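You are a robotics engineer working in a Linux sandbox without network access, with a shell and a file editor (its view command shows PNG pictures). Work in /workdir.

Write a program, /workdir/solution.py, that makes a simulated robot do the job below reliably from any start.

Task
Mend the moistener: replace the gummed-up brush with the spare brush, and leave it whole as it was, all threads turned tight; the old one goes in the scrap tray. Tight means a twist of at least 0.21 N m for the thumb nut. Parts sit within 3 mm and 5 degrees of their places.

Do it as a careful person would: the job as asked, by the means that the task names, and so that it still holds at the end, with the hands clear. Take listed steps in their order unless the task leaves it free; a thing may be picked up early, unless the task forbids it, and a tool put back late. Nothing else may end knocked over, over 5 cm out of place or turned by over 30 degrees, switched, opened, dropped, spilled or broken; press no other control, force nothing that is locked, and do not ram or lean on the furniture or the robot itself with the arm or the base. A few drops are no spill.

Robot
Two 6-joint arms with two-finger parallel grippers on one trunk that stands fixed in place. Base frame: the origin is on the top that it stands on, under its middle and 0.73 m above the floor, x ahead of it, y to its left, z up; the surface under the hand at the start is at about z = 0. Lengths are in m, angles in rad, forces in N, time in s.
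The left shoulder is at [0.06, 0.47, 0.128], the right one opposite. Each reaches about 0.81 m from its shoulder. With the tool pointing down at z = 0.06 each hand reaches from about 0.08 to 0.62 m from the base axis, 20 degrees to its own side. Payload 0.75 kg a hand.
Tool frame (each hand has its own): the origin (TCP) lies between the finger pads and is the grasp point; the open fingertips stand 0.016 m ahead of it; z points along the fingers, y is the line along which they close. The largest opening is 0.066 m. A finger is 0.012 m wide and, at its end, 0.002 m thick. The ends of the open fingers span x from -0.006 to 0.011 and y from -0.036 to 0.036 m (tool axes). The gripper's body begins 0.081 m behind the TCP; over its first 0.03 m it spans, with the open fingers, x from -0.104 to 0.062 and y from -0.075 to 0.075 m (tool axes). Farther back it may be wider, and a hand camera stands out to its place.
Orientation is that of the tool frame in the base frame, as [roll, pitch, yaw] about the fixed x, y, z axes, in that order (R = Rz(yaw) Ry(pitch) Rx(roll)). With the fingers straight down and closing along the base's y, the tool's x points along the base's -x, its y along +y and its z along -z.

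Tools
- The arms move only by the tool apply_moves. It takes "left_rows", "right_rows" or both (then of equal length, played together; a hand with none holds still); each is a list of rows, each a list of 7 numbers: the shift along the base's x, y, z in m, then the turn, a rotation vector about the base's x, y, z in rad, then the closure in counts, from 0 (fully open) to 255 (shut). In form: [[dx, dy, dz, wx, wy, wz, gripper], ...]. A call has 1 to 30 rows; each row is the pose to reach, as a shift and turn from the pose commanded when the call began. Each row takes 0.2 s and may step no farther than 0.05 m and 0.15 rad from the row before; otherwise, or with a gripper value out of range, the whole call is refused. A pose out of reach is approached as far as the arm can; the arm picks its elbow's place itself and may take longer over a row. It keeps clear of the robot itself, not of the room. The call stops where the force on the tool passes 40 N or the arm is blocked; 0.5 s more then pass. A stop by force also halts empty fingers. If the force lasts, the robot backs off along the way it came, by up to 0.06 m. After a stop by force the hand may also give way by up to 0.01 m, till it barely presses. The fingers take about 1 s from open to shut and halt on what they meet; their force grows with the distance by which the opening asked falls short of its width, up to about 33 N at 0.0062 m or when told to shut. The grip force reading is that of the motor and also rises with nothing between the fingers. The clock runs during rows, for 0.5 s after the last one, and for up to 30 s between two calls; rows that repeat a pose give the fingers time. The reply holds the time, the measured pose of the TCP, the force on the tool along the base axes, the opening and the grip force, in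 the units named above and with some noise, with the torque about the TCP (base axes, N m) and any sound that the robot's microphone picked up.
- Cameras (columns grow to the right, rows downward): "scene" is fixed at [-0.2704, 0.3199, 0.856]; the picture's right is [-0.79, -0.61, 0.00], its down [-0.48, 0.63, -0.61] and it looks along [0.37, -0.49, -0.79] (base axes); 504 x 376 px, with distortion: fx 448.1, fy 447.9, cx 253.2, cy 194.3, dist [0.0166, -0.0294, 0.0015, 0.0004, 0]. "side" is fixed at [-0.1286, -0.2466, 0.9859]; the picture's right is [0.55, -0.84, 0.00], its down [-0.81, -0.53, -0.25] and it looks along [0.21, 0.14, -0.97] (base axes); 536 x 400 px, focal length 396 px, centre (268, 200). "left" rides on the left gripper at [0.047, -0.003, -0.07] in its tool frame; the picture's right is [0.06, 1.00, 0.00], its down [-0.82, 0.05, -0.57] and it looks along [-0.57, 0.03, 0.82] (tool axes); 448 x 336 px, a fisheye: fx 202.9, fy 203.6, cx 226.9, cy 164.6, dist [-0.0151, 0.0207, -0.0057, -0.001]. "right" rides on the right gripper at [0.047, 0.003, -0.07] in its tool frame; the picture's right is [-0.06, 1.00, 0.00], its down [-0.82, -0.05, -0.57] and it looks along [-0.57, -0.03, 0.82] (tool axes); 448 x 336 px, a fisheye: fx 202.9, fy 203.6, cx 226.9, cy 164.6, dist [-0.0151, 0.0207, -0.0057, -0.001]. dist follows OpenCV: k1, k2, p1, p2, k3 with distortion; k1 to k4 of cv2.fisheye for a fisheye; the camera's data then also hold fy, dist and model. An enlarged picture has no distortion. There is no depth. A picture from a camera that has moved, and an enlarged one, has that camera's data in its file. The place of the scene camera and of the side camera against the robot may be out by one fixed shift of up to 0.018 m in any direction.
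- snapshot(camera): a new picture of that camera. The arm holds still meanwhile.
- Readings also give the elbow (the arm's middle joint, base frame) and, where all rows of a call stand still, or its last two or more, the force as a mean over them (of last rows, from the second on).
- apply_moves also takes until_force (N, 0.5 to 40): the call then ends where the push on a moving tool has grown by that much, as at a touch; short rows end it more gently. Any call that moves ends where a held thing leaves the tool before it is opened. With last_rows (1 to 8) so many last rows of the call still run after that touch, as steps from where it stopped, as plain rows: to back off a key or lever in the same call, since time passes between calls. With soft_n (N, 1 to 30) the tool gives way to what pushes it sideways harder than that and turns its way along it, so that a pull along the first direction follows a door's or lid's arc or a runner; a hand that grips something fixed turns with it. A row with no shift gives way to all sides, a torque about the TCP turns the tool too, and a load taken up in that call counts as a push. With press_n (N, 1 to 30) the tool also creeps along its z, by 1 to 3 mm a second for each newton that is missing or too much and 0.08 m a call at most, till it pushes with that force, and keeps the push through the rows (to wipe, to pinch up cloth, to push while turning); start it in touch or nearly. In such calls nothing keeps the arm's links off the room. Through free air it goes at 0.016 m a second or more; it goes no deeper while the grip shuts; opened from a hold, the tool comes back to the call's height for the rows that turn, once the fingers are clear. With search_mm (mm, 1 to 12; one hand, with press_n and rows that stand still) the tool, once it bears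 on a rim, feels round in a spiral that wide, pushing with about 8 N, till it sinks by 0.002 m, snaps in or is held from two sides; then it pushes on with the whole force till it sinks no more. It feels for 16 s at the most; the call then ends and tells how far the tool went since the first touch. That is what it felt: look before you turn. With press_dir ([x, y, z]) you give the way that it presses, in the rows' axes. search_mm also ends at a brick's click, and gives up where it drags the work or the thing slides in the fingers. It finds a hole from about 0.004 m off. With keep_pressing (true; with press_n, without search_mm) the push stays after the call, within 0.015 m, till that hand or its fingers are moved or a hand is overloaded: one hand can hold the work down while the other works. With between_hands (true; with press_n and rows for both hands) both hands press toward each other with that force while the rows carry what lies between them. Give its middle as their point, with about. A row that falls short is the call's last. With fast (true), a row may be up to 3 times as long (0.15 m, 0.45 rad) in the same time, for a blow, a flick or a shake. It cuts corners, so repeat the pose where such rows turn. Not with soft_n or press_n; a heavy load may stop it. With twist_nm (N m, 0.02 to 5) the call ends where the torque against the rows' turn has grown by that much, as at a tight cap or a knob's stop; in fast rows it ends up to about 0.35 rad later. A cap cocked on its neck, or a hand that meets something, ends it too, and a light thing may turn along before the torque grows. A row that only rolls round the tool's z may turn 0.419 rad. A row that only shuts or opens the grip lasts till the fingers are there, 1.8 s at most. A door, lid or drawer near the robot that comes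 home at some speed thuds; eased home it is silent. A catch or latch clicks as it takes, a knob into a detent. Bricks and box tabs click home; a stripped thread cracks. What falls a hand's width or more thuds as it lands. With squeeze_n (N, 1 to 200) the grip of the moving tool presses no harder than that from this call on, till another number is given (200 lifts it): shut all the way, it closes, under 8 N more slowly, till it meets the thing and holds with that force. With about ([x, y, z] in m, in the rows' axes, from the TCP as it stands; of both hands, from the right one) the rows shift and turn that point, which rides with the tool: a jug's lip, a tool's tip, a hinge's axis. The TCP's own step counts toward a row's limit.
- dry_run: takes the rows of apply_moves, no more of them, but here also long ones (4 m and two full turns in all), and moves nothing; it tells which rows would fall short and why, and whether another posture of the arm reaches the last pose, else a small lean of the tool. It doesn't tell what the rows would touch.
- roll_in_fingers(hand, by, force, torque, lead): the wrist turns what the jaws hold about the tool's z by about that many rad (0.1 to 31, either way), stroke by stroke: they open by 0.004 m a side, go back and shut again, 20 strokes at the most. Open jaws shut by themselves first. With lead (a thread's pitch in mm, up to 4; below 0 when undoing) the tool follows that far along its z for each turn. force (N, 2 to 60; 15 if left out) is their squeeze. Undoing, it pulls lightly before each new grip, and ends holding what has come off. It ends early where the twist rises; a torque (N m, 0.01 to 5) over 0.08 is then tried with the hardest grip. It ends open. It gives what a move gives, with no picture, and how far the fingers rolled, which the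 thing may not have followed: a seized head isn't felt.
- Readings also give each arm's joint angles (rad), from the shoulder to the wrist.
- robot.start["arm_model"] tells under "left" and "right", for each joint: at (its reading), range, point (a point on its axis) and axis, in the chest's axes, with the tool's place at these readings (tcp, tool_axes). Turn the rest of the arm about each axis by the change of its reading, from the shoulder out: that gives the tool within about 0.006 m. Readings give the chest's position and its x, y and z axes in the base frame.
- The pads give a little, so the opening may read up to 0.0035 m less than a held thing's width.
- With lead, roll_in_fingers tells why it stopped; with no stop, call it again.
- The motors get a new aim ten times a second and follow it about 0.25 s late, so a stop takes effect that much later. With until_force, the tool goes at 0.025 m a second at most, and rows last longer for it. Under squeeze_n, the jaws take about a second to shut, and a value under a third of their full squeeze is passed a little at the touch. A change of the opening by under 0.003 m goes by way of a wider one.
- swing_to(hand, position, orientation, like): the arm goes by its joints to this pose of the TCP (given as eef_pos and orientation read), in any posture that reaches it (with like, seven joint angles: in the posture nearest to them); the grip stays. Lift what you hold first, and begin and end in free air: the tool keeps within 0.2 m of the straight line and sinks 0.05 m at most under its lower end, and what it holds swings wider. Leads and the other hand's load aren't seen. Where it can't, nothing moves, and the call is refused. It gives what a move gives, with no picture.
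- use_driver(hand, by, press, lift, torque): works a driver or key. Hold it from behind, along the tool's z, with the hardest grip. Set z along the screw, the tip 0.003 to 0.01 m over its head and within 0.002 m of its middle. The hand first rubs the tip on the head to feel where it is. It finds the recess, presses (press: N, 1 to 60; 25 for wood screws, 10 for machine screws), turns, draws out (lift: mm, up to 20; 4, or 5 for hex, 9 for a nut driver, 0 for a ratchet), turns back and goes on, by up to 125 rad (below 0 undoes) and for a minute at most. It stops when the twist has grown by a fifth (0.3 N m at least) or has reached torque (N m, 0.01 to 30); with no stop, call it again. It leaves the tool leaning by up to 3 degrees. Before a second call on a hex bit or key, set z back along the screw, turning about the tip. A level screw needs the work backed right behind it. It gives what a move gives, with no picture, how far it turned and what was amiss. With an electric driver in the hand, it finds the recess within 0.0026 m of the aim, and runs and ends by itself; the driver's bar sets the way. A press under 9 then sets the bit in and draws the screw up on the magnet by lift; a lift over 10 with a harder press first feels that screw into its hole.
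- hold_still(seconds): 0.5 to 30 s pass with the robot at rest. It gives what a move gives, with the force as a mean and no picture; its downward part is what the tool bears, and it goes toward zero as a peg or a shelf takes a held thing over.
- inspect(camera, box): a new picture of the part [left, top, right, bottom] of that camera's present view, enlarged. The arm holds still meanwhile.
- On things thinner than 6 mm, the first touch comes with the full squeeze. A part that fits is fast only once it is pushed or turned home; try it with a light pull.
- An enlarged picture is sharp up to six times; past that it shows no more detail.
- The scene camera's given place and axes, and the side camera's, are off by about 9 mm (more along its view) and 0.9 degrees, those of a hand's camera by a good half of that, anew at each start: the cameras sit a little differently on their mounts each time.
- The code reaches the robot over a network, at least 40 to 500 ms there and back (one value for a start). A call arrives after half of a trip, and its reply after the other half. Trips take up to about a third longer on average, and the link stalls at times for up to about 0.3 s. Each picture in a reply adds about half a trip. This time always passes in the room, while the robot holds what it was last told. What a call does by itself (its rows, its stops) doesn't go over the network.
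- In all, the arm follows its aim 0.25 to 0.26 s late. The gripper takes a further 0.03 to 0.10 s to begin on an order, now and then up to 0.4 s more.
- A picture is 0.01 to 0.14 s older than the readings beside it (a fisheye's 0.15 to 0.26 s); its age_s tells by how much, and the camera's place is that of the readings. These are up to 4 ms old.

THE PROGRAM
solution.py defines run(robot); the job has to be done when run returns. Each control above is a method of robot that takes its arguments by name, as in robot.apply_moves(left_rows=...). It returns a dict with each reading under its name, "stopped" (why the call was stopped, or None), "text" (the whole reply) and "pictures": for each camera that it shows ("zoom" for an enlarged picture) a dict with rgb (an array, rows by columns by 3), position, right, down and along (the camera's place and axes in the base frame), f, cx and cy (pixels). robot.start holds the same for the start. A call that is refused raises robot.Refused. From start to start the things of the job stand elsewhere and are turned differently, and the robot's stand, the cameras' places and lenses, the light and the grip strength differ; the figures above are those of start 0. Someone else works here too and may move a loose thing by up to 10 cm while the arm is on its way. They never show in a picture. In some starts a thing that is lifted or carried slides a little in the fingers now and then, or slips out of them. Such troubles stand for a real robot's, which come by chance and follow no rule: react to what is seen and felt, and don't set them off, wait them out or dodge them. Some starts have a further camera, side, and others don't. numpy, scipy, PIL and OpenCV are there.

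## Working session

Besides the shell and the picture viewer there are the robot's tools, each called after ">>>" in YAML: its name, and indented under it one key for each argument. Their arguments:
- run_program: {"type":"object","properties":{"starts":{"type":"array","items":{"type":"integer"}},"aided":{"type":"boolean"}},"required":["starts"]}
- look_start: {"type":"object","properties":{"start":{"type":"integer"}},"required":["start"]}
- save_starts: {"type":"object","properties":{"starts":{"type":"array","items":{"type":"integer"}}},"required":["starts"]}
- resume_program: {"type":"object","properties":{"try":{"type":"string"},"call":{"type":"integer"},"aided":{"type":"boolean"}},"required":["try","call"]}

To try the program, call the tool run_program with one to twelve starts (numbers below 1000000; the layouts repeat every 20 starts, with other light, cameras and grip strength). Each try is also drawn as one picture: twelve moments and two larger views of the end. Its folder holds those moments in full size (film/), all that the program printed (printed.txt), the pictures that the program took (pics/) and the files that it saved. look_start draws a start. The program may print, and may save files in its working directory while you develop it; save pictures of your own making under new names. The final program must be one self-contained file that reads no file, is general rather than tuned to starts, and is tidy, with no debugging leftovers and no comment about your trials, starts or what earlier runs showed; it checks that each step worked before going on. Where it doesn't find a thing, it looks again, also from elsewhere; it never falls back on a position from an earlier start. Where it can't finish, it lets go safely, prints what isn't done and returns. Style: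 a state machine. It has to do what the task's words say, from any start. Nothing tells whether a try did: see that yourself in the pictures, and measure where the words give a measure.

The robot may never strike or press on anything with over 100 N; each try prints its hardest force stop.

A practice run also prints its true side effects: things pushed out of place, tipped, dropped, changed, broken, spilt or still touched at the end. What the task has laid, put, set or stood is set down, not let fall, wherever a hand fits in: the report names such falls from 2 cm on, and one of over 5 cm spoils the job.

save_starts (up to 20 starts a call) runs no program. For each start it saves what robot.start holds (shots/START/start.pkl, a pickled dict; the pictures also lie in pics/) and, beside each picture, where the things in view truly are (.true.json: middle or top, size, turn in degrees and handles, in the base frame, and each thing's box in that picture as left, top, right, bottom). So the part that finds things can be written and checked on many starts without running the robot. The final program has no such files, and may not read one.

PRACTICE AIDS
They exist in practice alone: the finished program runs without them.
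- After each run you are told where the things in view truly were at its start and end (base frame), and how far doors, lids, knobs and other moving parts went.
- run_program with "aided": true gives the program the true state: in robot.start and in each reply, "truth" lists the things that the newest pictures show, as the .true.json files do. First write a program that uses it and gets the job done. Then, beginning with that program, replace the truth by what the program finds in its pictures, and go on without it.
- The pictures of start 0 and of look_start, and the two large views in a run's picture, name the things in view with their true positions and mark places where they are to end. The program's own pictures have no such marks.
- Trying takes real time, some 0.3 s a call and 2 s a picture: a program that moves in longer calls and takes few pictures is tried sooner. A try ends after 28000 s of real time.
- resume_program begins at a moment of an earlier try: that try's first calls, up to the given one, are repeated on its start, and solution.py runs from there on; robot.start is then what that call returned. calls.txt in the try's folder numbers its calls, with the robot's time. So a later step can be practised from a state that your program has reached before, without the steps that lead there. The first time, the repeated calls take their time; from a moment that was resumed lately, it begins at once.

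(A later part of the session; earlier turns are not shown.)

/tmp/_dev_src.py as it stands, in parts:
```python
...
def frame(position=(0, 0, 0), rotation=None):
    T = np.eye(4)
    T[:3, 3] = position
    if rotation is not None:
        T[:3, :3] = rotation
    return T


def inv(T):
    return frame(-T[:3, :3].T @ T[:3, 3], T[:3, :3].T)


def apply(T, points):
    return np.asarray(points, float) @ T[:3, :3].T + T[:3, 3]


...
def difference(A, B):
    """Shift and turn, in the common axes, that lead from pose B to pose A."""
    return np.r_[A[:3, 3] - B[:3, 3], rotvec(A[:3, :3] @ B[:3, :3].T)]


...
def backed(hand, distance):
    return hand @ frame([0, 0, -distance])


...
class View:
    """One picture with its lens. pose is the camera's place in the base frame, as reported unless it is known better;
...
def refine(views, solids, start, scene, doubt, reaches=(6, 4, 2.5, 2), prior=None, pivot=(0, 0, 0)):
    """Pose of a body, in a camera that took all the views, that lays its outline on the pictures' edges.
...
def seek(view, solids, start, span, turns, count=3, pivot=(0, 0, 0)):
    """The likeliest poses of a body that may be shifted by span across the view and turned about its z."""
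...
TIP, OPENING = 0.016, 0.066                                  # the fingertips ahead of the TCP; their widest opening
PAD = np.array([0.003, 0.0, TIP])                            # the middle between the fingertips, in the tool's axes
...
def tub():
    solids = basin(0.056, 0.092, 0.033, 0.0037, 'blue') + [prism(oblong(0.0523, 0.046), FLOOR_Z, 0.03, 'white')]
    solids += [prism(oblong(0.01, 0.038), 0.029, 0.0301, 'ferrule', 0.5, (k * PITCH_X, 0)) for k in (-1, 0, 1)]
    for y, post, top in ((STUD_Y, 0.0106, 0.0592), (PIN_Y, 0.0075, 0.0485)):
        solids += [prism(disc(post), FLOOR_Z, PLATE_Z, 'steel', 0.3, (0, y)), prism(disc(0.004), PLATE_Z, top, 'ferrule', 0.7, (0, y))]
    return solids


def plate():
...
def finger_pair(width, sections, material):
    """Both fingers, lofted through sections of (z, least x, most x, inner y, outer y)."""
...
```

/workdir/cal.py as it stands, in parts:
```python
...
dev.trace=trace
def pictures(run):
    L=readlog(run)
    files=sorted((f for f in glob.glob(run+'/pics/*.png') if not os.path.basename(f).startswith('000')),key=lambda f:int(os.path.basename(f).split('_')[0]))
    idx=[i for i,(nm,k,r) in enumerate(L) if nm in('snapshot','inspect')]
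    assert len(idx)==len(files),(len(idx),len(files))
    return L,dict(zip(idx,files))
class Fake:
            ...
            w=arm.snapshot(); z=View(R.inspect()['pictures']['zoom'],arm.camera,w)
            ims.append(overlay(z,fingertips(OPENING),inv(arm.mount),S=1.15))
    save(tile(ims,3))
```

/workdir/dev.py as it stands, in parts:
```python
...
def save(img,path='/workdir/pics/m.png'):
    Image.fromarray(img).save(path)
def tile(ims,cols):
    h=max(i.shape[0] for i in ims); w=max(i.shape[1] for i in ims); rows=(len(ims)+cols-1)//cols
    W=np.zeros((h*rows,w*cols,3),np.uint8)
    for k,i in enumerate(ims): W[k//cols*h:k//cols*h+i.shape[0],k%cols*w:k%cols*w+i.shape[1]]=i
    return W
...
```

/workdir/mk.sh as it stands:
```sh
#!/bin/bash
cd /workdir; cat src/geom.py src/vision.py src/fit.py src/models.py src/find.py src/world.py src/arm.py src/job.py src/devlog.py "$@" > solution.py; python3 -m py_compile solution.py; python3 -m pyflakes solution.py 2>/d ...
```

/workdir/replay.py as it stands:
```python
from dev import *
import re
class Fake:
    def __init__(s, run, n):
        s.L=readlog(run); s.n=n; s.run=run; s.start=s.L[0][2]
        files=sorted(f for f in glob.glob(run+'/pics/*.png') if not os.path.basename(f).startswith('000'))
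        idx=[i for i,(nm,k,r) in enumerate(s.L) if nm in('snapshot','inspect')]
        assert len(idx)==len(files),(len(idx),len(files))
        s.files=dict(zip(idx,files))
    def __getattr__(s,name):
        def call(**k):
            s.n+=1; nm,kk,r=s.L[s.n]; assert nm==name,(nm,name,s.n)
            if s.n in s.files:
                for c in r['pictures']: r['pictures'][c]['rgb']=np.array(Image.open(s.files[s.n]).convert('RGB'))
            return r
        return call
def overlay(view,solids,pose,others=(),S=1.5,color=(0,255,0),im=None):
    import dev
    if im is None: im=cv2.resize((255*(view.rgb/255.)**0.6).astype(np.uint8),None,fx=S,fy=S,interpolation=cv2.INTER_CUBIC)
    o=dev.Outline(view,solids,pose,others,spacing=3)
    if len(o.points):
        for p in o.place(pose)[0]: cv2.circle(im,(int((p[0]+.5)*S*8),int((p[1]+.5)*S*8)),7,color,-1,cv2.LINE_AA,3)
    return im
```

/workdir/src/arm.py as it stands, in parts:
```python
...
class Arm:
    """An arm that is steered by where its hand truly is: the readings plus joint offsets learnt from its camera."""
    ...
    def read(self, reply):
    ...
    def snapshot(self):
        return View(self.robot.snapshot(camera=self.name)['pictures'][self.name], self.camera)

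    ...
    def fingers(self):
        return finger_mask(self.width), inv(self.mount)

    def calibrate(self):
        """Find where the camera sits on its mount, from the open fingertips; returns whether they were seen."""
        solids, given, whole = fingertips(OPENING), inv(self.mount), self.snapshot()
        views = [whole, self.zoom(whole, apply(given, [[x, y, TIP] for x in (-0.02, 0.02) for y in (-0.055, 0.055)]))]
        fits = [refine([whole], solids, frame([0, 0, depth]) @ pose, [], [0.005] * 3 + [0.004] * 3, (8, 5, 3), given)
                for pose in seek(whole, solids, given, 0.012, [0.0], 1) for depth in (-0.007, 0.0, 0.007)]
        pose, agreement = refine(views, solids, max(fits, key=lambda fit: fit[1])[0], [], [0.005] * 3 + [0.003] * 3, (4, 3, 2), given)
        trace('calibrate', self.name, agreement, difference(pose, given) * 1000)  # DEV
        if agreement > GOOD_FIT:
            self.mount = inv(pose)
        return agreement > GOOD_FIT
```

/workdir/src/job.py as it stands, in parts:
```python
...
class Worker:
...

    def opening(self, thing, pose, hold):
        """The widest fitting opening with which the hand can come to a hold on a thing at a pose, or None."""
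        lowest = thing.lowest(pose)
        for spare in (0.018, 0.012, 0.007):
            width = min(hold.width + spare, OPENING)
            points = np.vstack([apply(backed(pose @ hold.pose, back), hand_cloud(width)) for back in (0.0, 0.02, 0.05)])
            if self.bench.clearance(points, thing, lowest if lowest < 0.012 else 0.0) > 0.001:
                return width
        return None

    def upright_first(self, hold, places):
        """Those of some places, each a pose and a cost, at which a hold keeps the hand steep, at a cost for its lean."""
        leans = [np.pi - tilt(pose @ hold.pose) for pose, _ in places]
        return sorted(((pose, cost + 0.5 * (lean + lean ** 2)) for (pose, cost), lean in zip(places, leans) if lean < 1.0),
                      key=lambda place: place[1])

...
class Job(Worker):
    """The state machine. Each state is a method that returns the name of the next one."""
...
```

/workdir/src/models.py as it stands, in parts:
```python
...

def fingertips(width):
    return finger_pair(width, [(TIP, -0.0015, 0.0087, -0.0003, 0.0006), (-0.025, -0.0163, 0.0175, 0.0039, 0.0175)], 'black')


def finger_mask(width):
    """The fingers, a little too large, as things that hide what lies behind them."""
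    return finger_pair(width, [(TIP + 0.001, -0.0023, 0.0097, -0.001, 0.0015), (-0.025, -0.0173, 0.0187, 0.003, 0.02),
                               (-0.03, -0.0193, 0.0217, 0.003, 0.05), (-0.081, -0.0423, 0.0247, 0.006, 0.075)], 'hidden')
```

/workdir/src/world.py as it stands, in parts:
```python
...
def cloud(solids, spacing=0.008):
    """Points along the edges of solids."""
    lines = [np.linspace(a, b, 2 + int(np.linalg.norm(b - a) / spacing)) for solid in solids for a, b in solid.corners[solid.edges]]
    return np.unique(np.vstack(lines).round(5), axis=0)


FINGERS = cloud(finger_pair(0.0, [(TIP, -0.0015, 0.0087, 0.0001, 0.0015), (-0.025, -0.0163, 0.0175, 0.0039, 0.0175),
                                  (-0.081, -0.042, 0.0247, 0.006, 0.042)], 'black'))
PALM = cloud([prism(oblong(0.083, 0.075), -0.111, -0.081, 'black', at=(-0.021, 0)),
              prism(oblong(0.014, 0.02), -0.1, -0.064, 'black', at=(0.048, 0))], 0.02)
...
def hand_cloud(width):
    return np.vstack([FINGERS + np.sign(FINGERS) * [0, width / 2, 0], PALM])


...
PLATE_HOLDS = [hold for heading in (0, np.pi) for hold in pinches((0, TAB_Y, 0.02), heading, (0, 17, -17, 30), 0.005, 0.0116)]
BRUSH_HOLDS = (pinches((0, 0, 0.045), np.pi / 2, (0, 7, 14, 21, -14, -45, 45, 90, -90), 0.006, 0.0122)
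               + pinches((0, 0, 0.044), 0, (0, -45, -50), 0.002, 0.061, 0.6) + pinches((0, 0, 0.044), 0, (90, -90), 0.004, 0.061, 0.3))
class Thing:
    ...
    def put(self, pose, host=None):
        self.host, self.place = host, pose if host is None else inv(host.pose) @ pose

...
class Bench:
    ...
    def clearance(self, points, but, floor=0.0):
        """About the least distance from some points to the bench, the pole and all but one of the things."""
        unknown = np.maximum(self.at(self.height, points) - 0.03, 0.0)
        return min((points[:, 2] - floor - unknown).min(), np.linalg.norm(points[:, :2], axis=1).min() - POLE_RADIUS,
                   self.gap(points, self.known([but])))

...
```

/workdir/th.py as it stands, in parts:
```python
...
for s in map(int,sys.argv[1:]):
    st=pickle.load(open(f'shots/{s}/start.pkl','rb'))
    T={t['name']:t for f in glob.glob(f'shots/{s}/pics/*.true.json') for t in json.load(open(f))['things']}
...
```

View /workdir/pics/m.png

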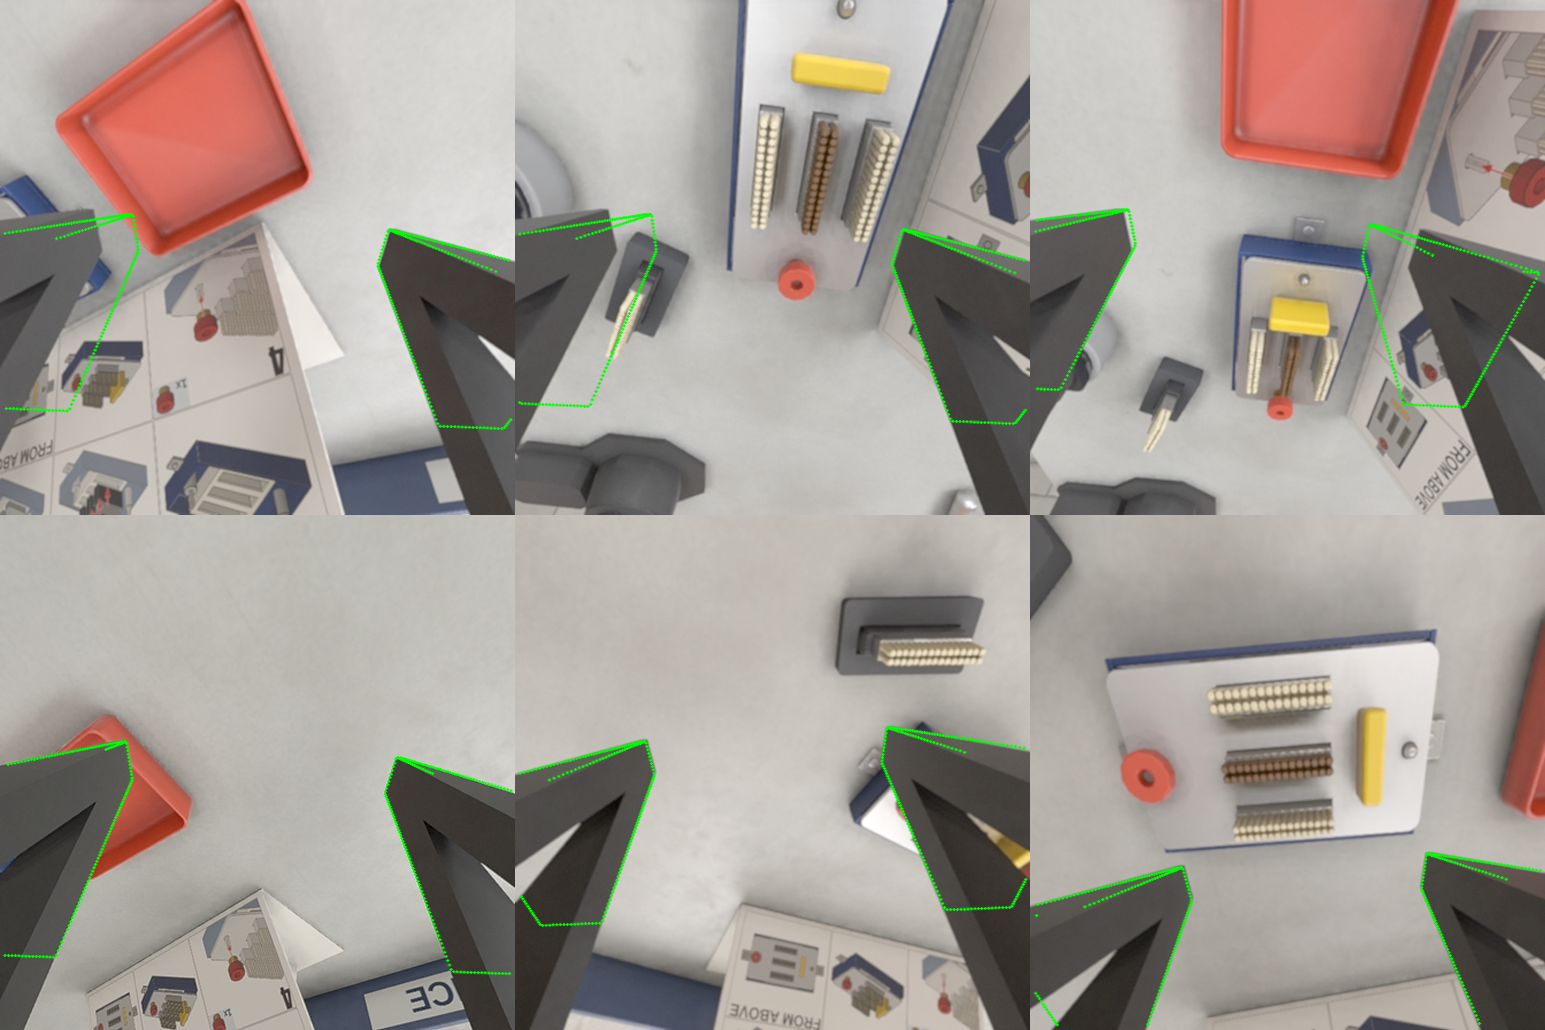

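```bash
cd /workdir && python3 - <<'E'
s=open('src/arm.py').read()
s=s.replace("""        fits = [refine([whole], solids, frame([0, 0, depth]) @ pose, [], [0.005] * 3 + [0.004] * 3, (8, 5, 3), given)
                for pose in seek(whole, solids, given, 0.012, [0.0], 1) for depth in (-0.007, 0.0, 0.007)]
        pose, agreement = refine(views, solids, max(fits, key=lambda fit: fit[1])[0], [], [0.005] * 3 + [0.003] * 3, (4, 3, 2), given)
""","""        fits = [refine([whole], solids, pose, [], [0.008] * 3 + [0.004] * 3, (8, 5, 3), given)
                for depth in np.linspace(-0.024, 0.024, 9) for pose in seek(whole, solids, frame([0, 0, depth]) @ given, 0.02, [0.0], 1, PAD)]
        pose, agreement = refine(views, solids, max(fits, key=lambda fit: fit[1])[0], [], [0.008] * 3 + [0.003] * 3, (4, 3, 2), given)
""")
open('src/arm.py','w').write(s)
s=open('src/world.py').read()
s=s.replace("""FINGERS = cloud(finger_pair(0.0, [(TIP, -0.0015, 0.0087, 0.0001, 0.0015), (-0.025, -0.0163, 0.0175, 0.0039, 0.0175),
                                  (-0.081, -0.042, 0.0247, 0.006, 0.042)], 'black'))
""","""FINGER_EDGES = cloud(finger_pair(0.0, [(TIP, -0.0015, 0.0087, 0.0001, 0.0015), (-0.025, -0.0163, 0.0175, 0.0039, 0.0175),
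                                       (-0.081, -0.042, 0.0247, 0.006, 0.042)], 'black'), 0.005)
FINGERS = np.vstack([FINGER_EDGES * [share, 1, 1] for share in (1.0, 0.6, 0.2)])
""")
open('src/world.py','w').write(s)
s=open('src/job.py').read()
a=s.index("    def opening(self"); b=s.index("    def upright_first")
s=s[:a]+'''    def opening(self, thing, pose, hold):
        """The opening that leaves the fingers most room on their way to a hold on a thing at a pose; None if there is none."""
        lowest, options = thing.lowest(pose), []
        for spare in (0.007, 0.01, 0.014, 0.018):
            width = min(hold.width + spare, OPENING)
            points = np.vstack([apply(backed(pose @ hold.pose, back), hand_cloud(width)) for back in (0.0, 0.02, 0.05)])
            room = self.bench.clearance(points, thing, lowest if lowest < 0.012 else 0.0)
            options.append((min(room, spare / 2) + 0.1 * spare, room, width))
        _, room, width = max(options)
        return width if room > 0.0005 else None

'''+s[b:]
open('src/job.py','w').write(s)
E
cat > t1.py <<'E'
from cal import *
import dev
res=[]
for s in range(20):
    st=pickle.load(open(f'shots/{s}/start.pkl','rb'))
    class R: start=st
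    for name in('left','right'):
        arm=Arm(R,name); v=View(st['pictures'][name]); arm.snapshot=lambda:v; arm.zoom=lambda *a:v
        dev.trace=lambda *a:res.append('%2d %s %.2f %s'%(s,name[0],a[2],a[3][:3].round(0)))
        arm.calibrate()
for k in range(0,40,4): print(' | '.join(res[k:k+4]))
J=Job(R); b=J.bench; b.tub.put(frame([0.24,0,0]))
for t,h in((b.plate,PLATE_HOLDS[0]),(b.plate,PLATE_HOLDS[4]),(b.plate,PLATE_HOLDS[1])):
    print(J.opening(t,t.pose,h),[round(1000*b.clearance(apply(t.pose@h.pose,hand_cloud(w)),t),1) for w in(0.0186,0.0216,0.0256)])
b.plate.put(None); t=b.brushes[1]
for h in BRUSH_HOLDS[:4]: print(J.opening(t,t.pose,h),[round(1000*b.clearance(apply(t.pose@h.pose,hand_cloud(w)),t),1) for w in(0.0192,0.0222,0.0262)])
E
time python3 t1.py
```

```text
 0 l 0.62 [-2.  1.  1.] |  0 r 0.61 [ 0. -0.  4.] |  1 l 0.64 [ 3. -3. -2.] |  1 r 0.64 [-4. -1.  4.]
 2 l 0.65 [-3. -4.  1.] |  2 r 0.65 [-0.  2.  0.] |  3 l 0.63 [-0.  3. -3.] |  3 r 0.59 [ 1. -3. -2.]
 4 l 0.63 [  2.   1. -10.] |  4 r 0.59 [-1. -5. -1.] |  5 l 0.64 [ 6.  1. -8.] |  5 r 0.62 [ -1.   0. -16.]
 6 l 0.59 [-1. -1. -7.] |  6 r 0.69 [-5.  3. 11.] |  7 l 0.65 [ 1.  0. -3.] |  7 r 0.66 [-2.  2.  1.]
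 8 l 0.55 [-1. -1. -4.] |  8 r 0.65 [0. 0. 4.] |  9 l 0.66 [ 0.  1. -9.] |  9 r 0.63 [  1.   5. -17.]
10 l 0.61 [10. -0. -2.] | 10 r 0.65 [-0.  5. -2.] | 11 l 0.64 [ 3. -3.  4.] | 11 r 0.61 [-6.  2.  5.]
12 l 0.63 [-5.  1. -1.] | 12 r 0.69 [5. 4. 4.] | 13 l 0.67 [-4. -4.  4.] | 13 r 0.62 [ 1. -3. -6.]
14 l 0.67 [-2.  1. -2.] | 14 r 0.66 [ 3.  3. -4.] | 15 l 0.48 [ -3.  -1. -18.] | 15 r 0.57 [ -2.  -4. -12.]
16 l 0.64 [ 2. -2. -5.] | 16 r 0.68 [ 2.  1. -1.] | 17 l 0.64 [-3. -1. -1.] | 17 r 0.62 [ 6. -1. -1.]
18 l 0.68 [-5.  1.  9.] | 18 r 0.62 [-5. -2.  0.] | 19 l 0.64 [-7.  5. -3.] | 19 r 0.63 [  1.   4. -24.]
0.0186 [np.float64(2.3), np.float64(1.1), np.float64(-0.2)]
0.0186 [np.float64(2.3), np.float64(1.1), np.float64(-0.2)]
0.0186 [np.float64(1.5), np.float64(1.1), np.float64(-0.1)]
0.019200000000000002 [np.float64(3.1), np.float64(1.8), np.float64(0.9)]
0.019200000000000002 [np.float64(3.1), np.float64(2.0), np.float64(-0.0)]
0.019200000000000002 [np.float64(1.7), np.float64(1.3), np.float64(-0.0)]
0.019200000000000002 [np.float64(1.7), np.float64(0.2), np.float64(-1.4)]
real	0m26.912s
user	0m26.567s
sys	0m1.005s
```

```bash
cd /workdir && python3 - <<'E'
s=open('src/models.py').read()
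a=s.index("def fingertips")
s=s[:a]+'''FINGER_SHAPE = [(TIP, -0.0015, 0.0087, -0.0003, 0.0006), (-0.025, -0.0163, 0.0175, 0.0039, 0.0175), (-0.081, -0.042, 0.0247, 0.006, 0.042)]
FINGER_MASK = [(TIP + 0.001, -0.0023, 0.0097, -0.001, 0.0015), (-0.025, -0.0173, 0.0187, 0.003, 0.02),     # a little too large
               (-0.03, -0.0193, 0.0217, 0.003, 0.05), (-0.081, -0.0423, 0.0247, 0.006, 0.075)]
FINGERTIPS = finger_pair(OPENING, FINGER_SHAPE[:2], 'black') + finger_pair(OPENING, FINGER_MASK[1:], 'hidden')
'''
open('src/models.py','w').write(s)
s=open('src/world.py').read()
a=s.index("FINGER_EDGES ="); b=s.index("PALM =")
s=s[:a]+"FINGERS = np.vstack([cloud(finger_pair(0.001, FINGER_SHAPE, 'black'), 0.005) * [share, 1, 1] for share in (1.0, 0.6, 0.2)])\n"+s[b:]
s=s.replace("FINGERS + np.sign(FINGERS) * [0, width / 2, 0]","FINGERS + np.sign(FINGERS) * [0, (width - 0.001) / 2, 0]")
open('src/world.py','w').write(s)
s=open('src/arm.py').read()
s=s.replace("finger_mask(self.width)","finger_pair(self.width, FINGER_MASK, 'hidden')").replace("fingertips(OPENING), inv","FINGERTIPS, inv").replace("np.linspace(-0.024, 0.024, 9)","np.linspace(-0.036, 0.036, 13)")
s=s.replace("solids, given, whole = FINGERTIPS, inv(self.mount), self.snapshot()","given, whole = inv(self.mount), self.snapshot()")
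s=s.replace("refine([whole], solids,","refine([whole], FINGERTIPS,").replace("seek(whole, solids,","seek(whole, FINGERTIPS,").replace("refine(views, solids, max","refine(views, FINGERTIPS, max")
open('src/arm.py','w').write(s)
E
sed -i 's/fingertips(OPENING)/FINGERTIPS/' cal.py; python3 t1.py | head -10; python3 cal.py runs/016_start15 runs/016_start4
```

```text
 0 l 0.89 [-2.  0.  1.] |  0 r 0.86 [ 1. -0.  4.] |  1 l 0.88 [ 3. -3. -2.] |  1 r 0.90 [-4. -1.  4.]
 2 l 0.89 [-3. -4.  1.] |  2 r 0.93 [-0.  2.  0.] |  3 l 0.91 [-0.  3. -3.] |  3 r 0.83 [ 1. -3. -2.]
 4 l 0.88 [  2.   1. -10.] |  4 r 0.80 [-1. -5. -1.] |  5 l 0.89 [ 6.  1. -8.] |  5 r 0.86 [ -1.   0. -16.]
 6 l 0.82 [-1. -1. -7.] |  6 r 0.98 [-5.  3. 11.] |  7 l 0.92 [ 0.  0. -3.] |  7 r 0.94 [-2.  2.  1.]
 8 l 0.80 [-1. -1. -4.] |  8 r 0.92 [0. 0. 3.] |  9 l 0.93 [ 0.  1. -9.] |  9 r 0.90 [ 2. -1.  3.]
10 l 0.87 [10. -0. -2.] | 10 r 0.92 [-0.  5. -2.] | 11 l 0.89 [ 3. -3.  4.] | 11 r 0.85 [-6.  1.  5.]
12 l 0.91 [-5.  1. -1.] | 12 r 0.97 [5. 4. 4.] | 13 l 0.93 [-4. -4.  4.] | 13 r 0.85 [ 1. -4. -6.]
14 l 0.98 [-2.  1. -2.] | 14 r 0.93 [ 2.  3. -4.] | 15 l 0.63 [ -3.  -1. -18.] | 15 r 0.80 [ -2.  -4. -12.]
16 l 0.88 [ 2. -2. -5.] | 16 r 0.98 [ 2.  1. -1.] | 17 l 0.90 [-3. -2. -1.] | 17 r 0.87 [ 6. -1. -1.]
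18 l 0.99 [-5.  1.  9.] | 18 r 0.87 [-5. -2.  0.] | 19 l 0.90 [-7.  5. -3.] | 19 r 0.87 [ 1. -2. -4.]
calibrate left 0.6012906310414889 [ -2.4413  -1.0228 -18.0372   0.2413  -0.0063   0.5584]
calibrate left 0.6744052759305924 [ -2.5605  -1.0076 -18.0773  -0.0987  -0.3255   0.4232]
calibrate left 0.6903790327844482 [ -2.6196  -0.8    -18.1688   0.0361  -0.4958   1.0271]
calibrate left 0.858199596723833 [  1.7218   0.5523 -10.2093   0.0925  -0.2006   2.9062]
calibrate right 0.6838185973922096 [-0.4468 -5.7622 -0.6473  0.4968 -0.1498  1.0081]
calibrate right 0.7555379178489813 [-0.3715 -5.6495 -0.7588  0.3761 -0.243   1.7672]
```

```bash
cd /workdir && cat > t2.py <<'E'
from cal import *
import dev
ims=[]
for s,name in((9,'right'),(19,'right'),(15,'left')):
    st=pickle.load(open(f'shots/{s}/start.pkl','rb'))
    class R: start=st
    arm=Arm(R,name); v=View(st['pictures'][name]); given=inv(arm.mount)
    fits=[refine([v],FINGERTIPS,pose,[],[0.008]*3+[0.004]*3,(8,5,3),given) for depth in np.linspace(-0.036,0.036,13) for pose in seek(v,FINGERTIPS,frame([0,0,depth])@given,0.02,[0.0],1,PAD)]
    print(s,[('%.2f'%q,int(difference(p,given)[2]*1000)) for p,q in fits])
    best=max(fits,key=lambda f:f[1])[0]
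    ims.append(overlay(v,FINGERTIPS,best,S=2)[150:600,100:800])
R=Fake('runs/016_start15',2); arm=Arm(R,'left'); arm.calibrate(); R.n=2; w=arm.snapshot(); z=View(R.inspect()['pictures']['zoom'],arm.camera,w)
ims.append(overlay(z,FINGERTIPS,inv(arm.mount),S=1.5)[200:650])
save(tile(ims,2))
E
python3 t2.py
```

```text
9 [('0.42', -30), ('0.45', -28), ('0.84', -16), ('0.84', -16), ('0.65', -6), ('0.66', -6), ('0.90', 2), ('0.90', 2), ('0.90', 2), ('0.90', 2), ('0.90', 2), ('0.90', 2), ('0.91', 2)]
19 [('0.50', -29), ('0.86', -23), ('0.86', -23), ('0.65', -13), ('0.65', -13), ('0.87', -3), ('0.87', -3), ('0.87', -3), ('0.54', 12), ('0.54', 12), ('0.53', 12), ('0.45', 24), ('0.44', 22)]
15 [('0.58', -37), ('0.52', -28), ('0.46', -26), ('0.66', -18), ('0.66', -18), ('0.50', -12), ('0.50', -13), ('0.47', -6), ('0.48', -6), ('0.48', -6), ('0.48', -5), ('0.48', -5), ('0.48', -5)]
calibrate left 0.6012906310414889 [ -2.4413  -1.0228 -18.0372   0.2413  -0.0063   0.5584]
```

View /workdir/pics/m.png

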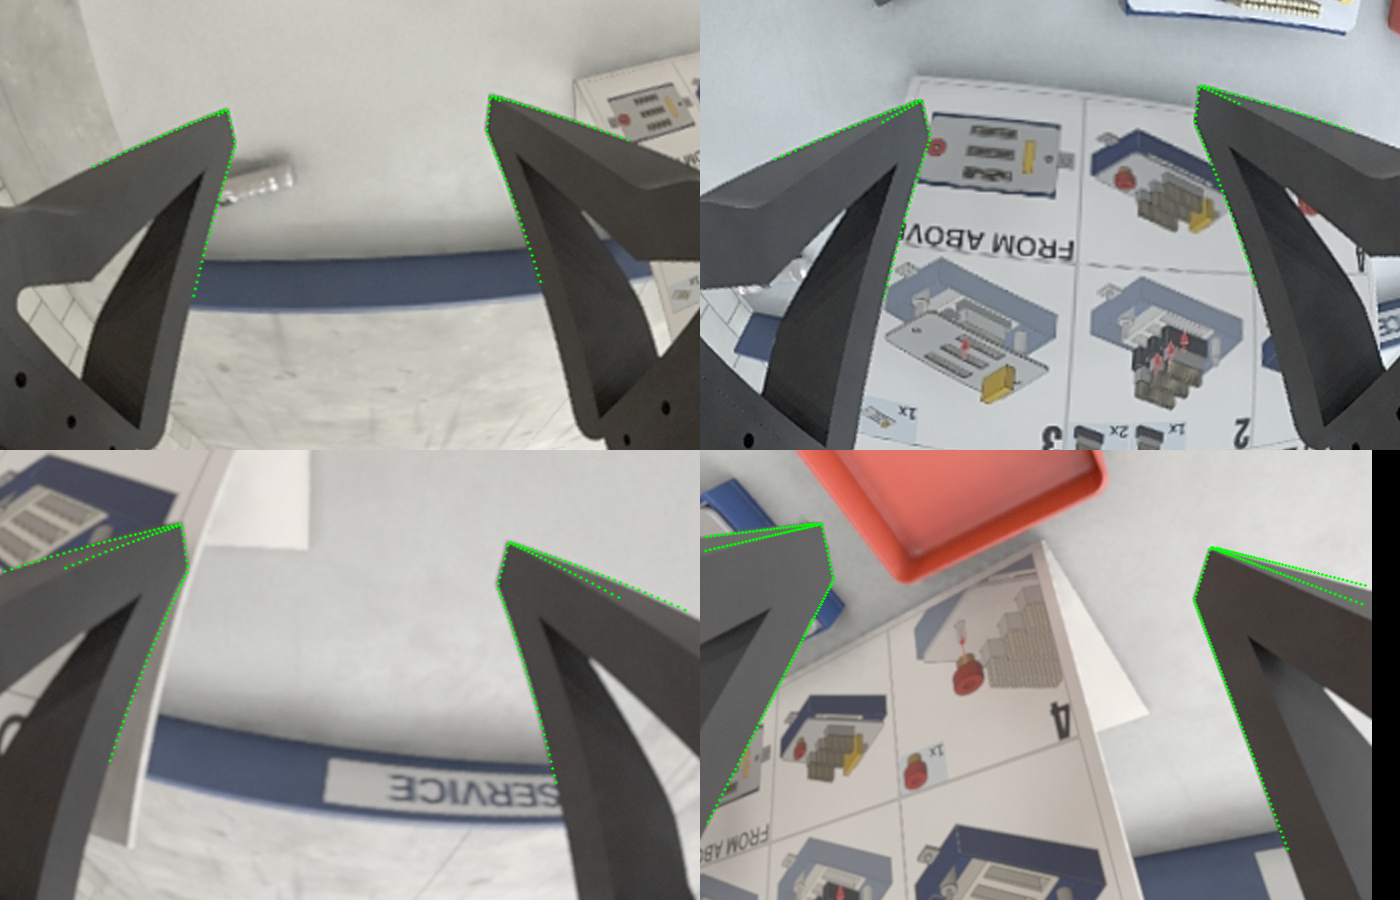

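```bash
cd /workdir && ls && cat mk.sh && wc -l src/*.py && ls runs | tail -20
```

```text
__pycache__
an1.py
an2.py
an3.py
an4.py
cal.py
col.py
common.py
dev.py
devrun.py
devrun_draft.py
dims.py
dims2.py
ev.py
exp1.py
exp10.py
exp2.py
exp3.py
exp4.py
exp5.py
exp6.py
exp7.py
exp8.py
exp9.py
fing.py
fing2.py
meas015.pkl
mk.sh
mont.py
pics
r1.py
r2.py
reach.py
replay.py
resume.pkl
runs
shots
showlog.py
solution.py
src
start0
t1.py
t2.py
th.py
thunt.py
tools_list.py
#!/bin/bash
cd /workdir; cat src/geom.py src/vision.py src/fit.py src/models.py src/find.py src/world.py src/arm.py src/job.py src/devlog.py "$@" > solution.py; python3 -m py_compile solution.py; python3 -m pyflakes solution.py 2>/dev/null; date
   201 src/arm.py
    82 src/devlog.py
   115 src/find.py
   249 src/fit.py
   112 src/geom.py
   604 src/job.py
   375 src/job_draft.py
    76 src/models.py
    78 src/vision.py
   206 src/world.py
  2098 total
006_start1
006_start13
006_start19
007_start2
008_start2
009_start2
010_start2
011_start2
012_start2
013_start2
014_start2
015_start0
015_start1
015_start3
015_start5
015_start6
015_start7
016_start0
016_start15
016_start4
```

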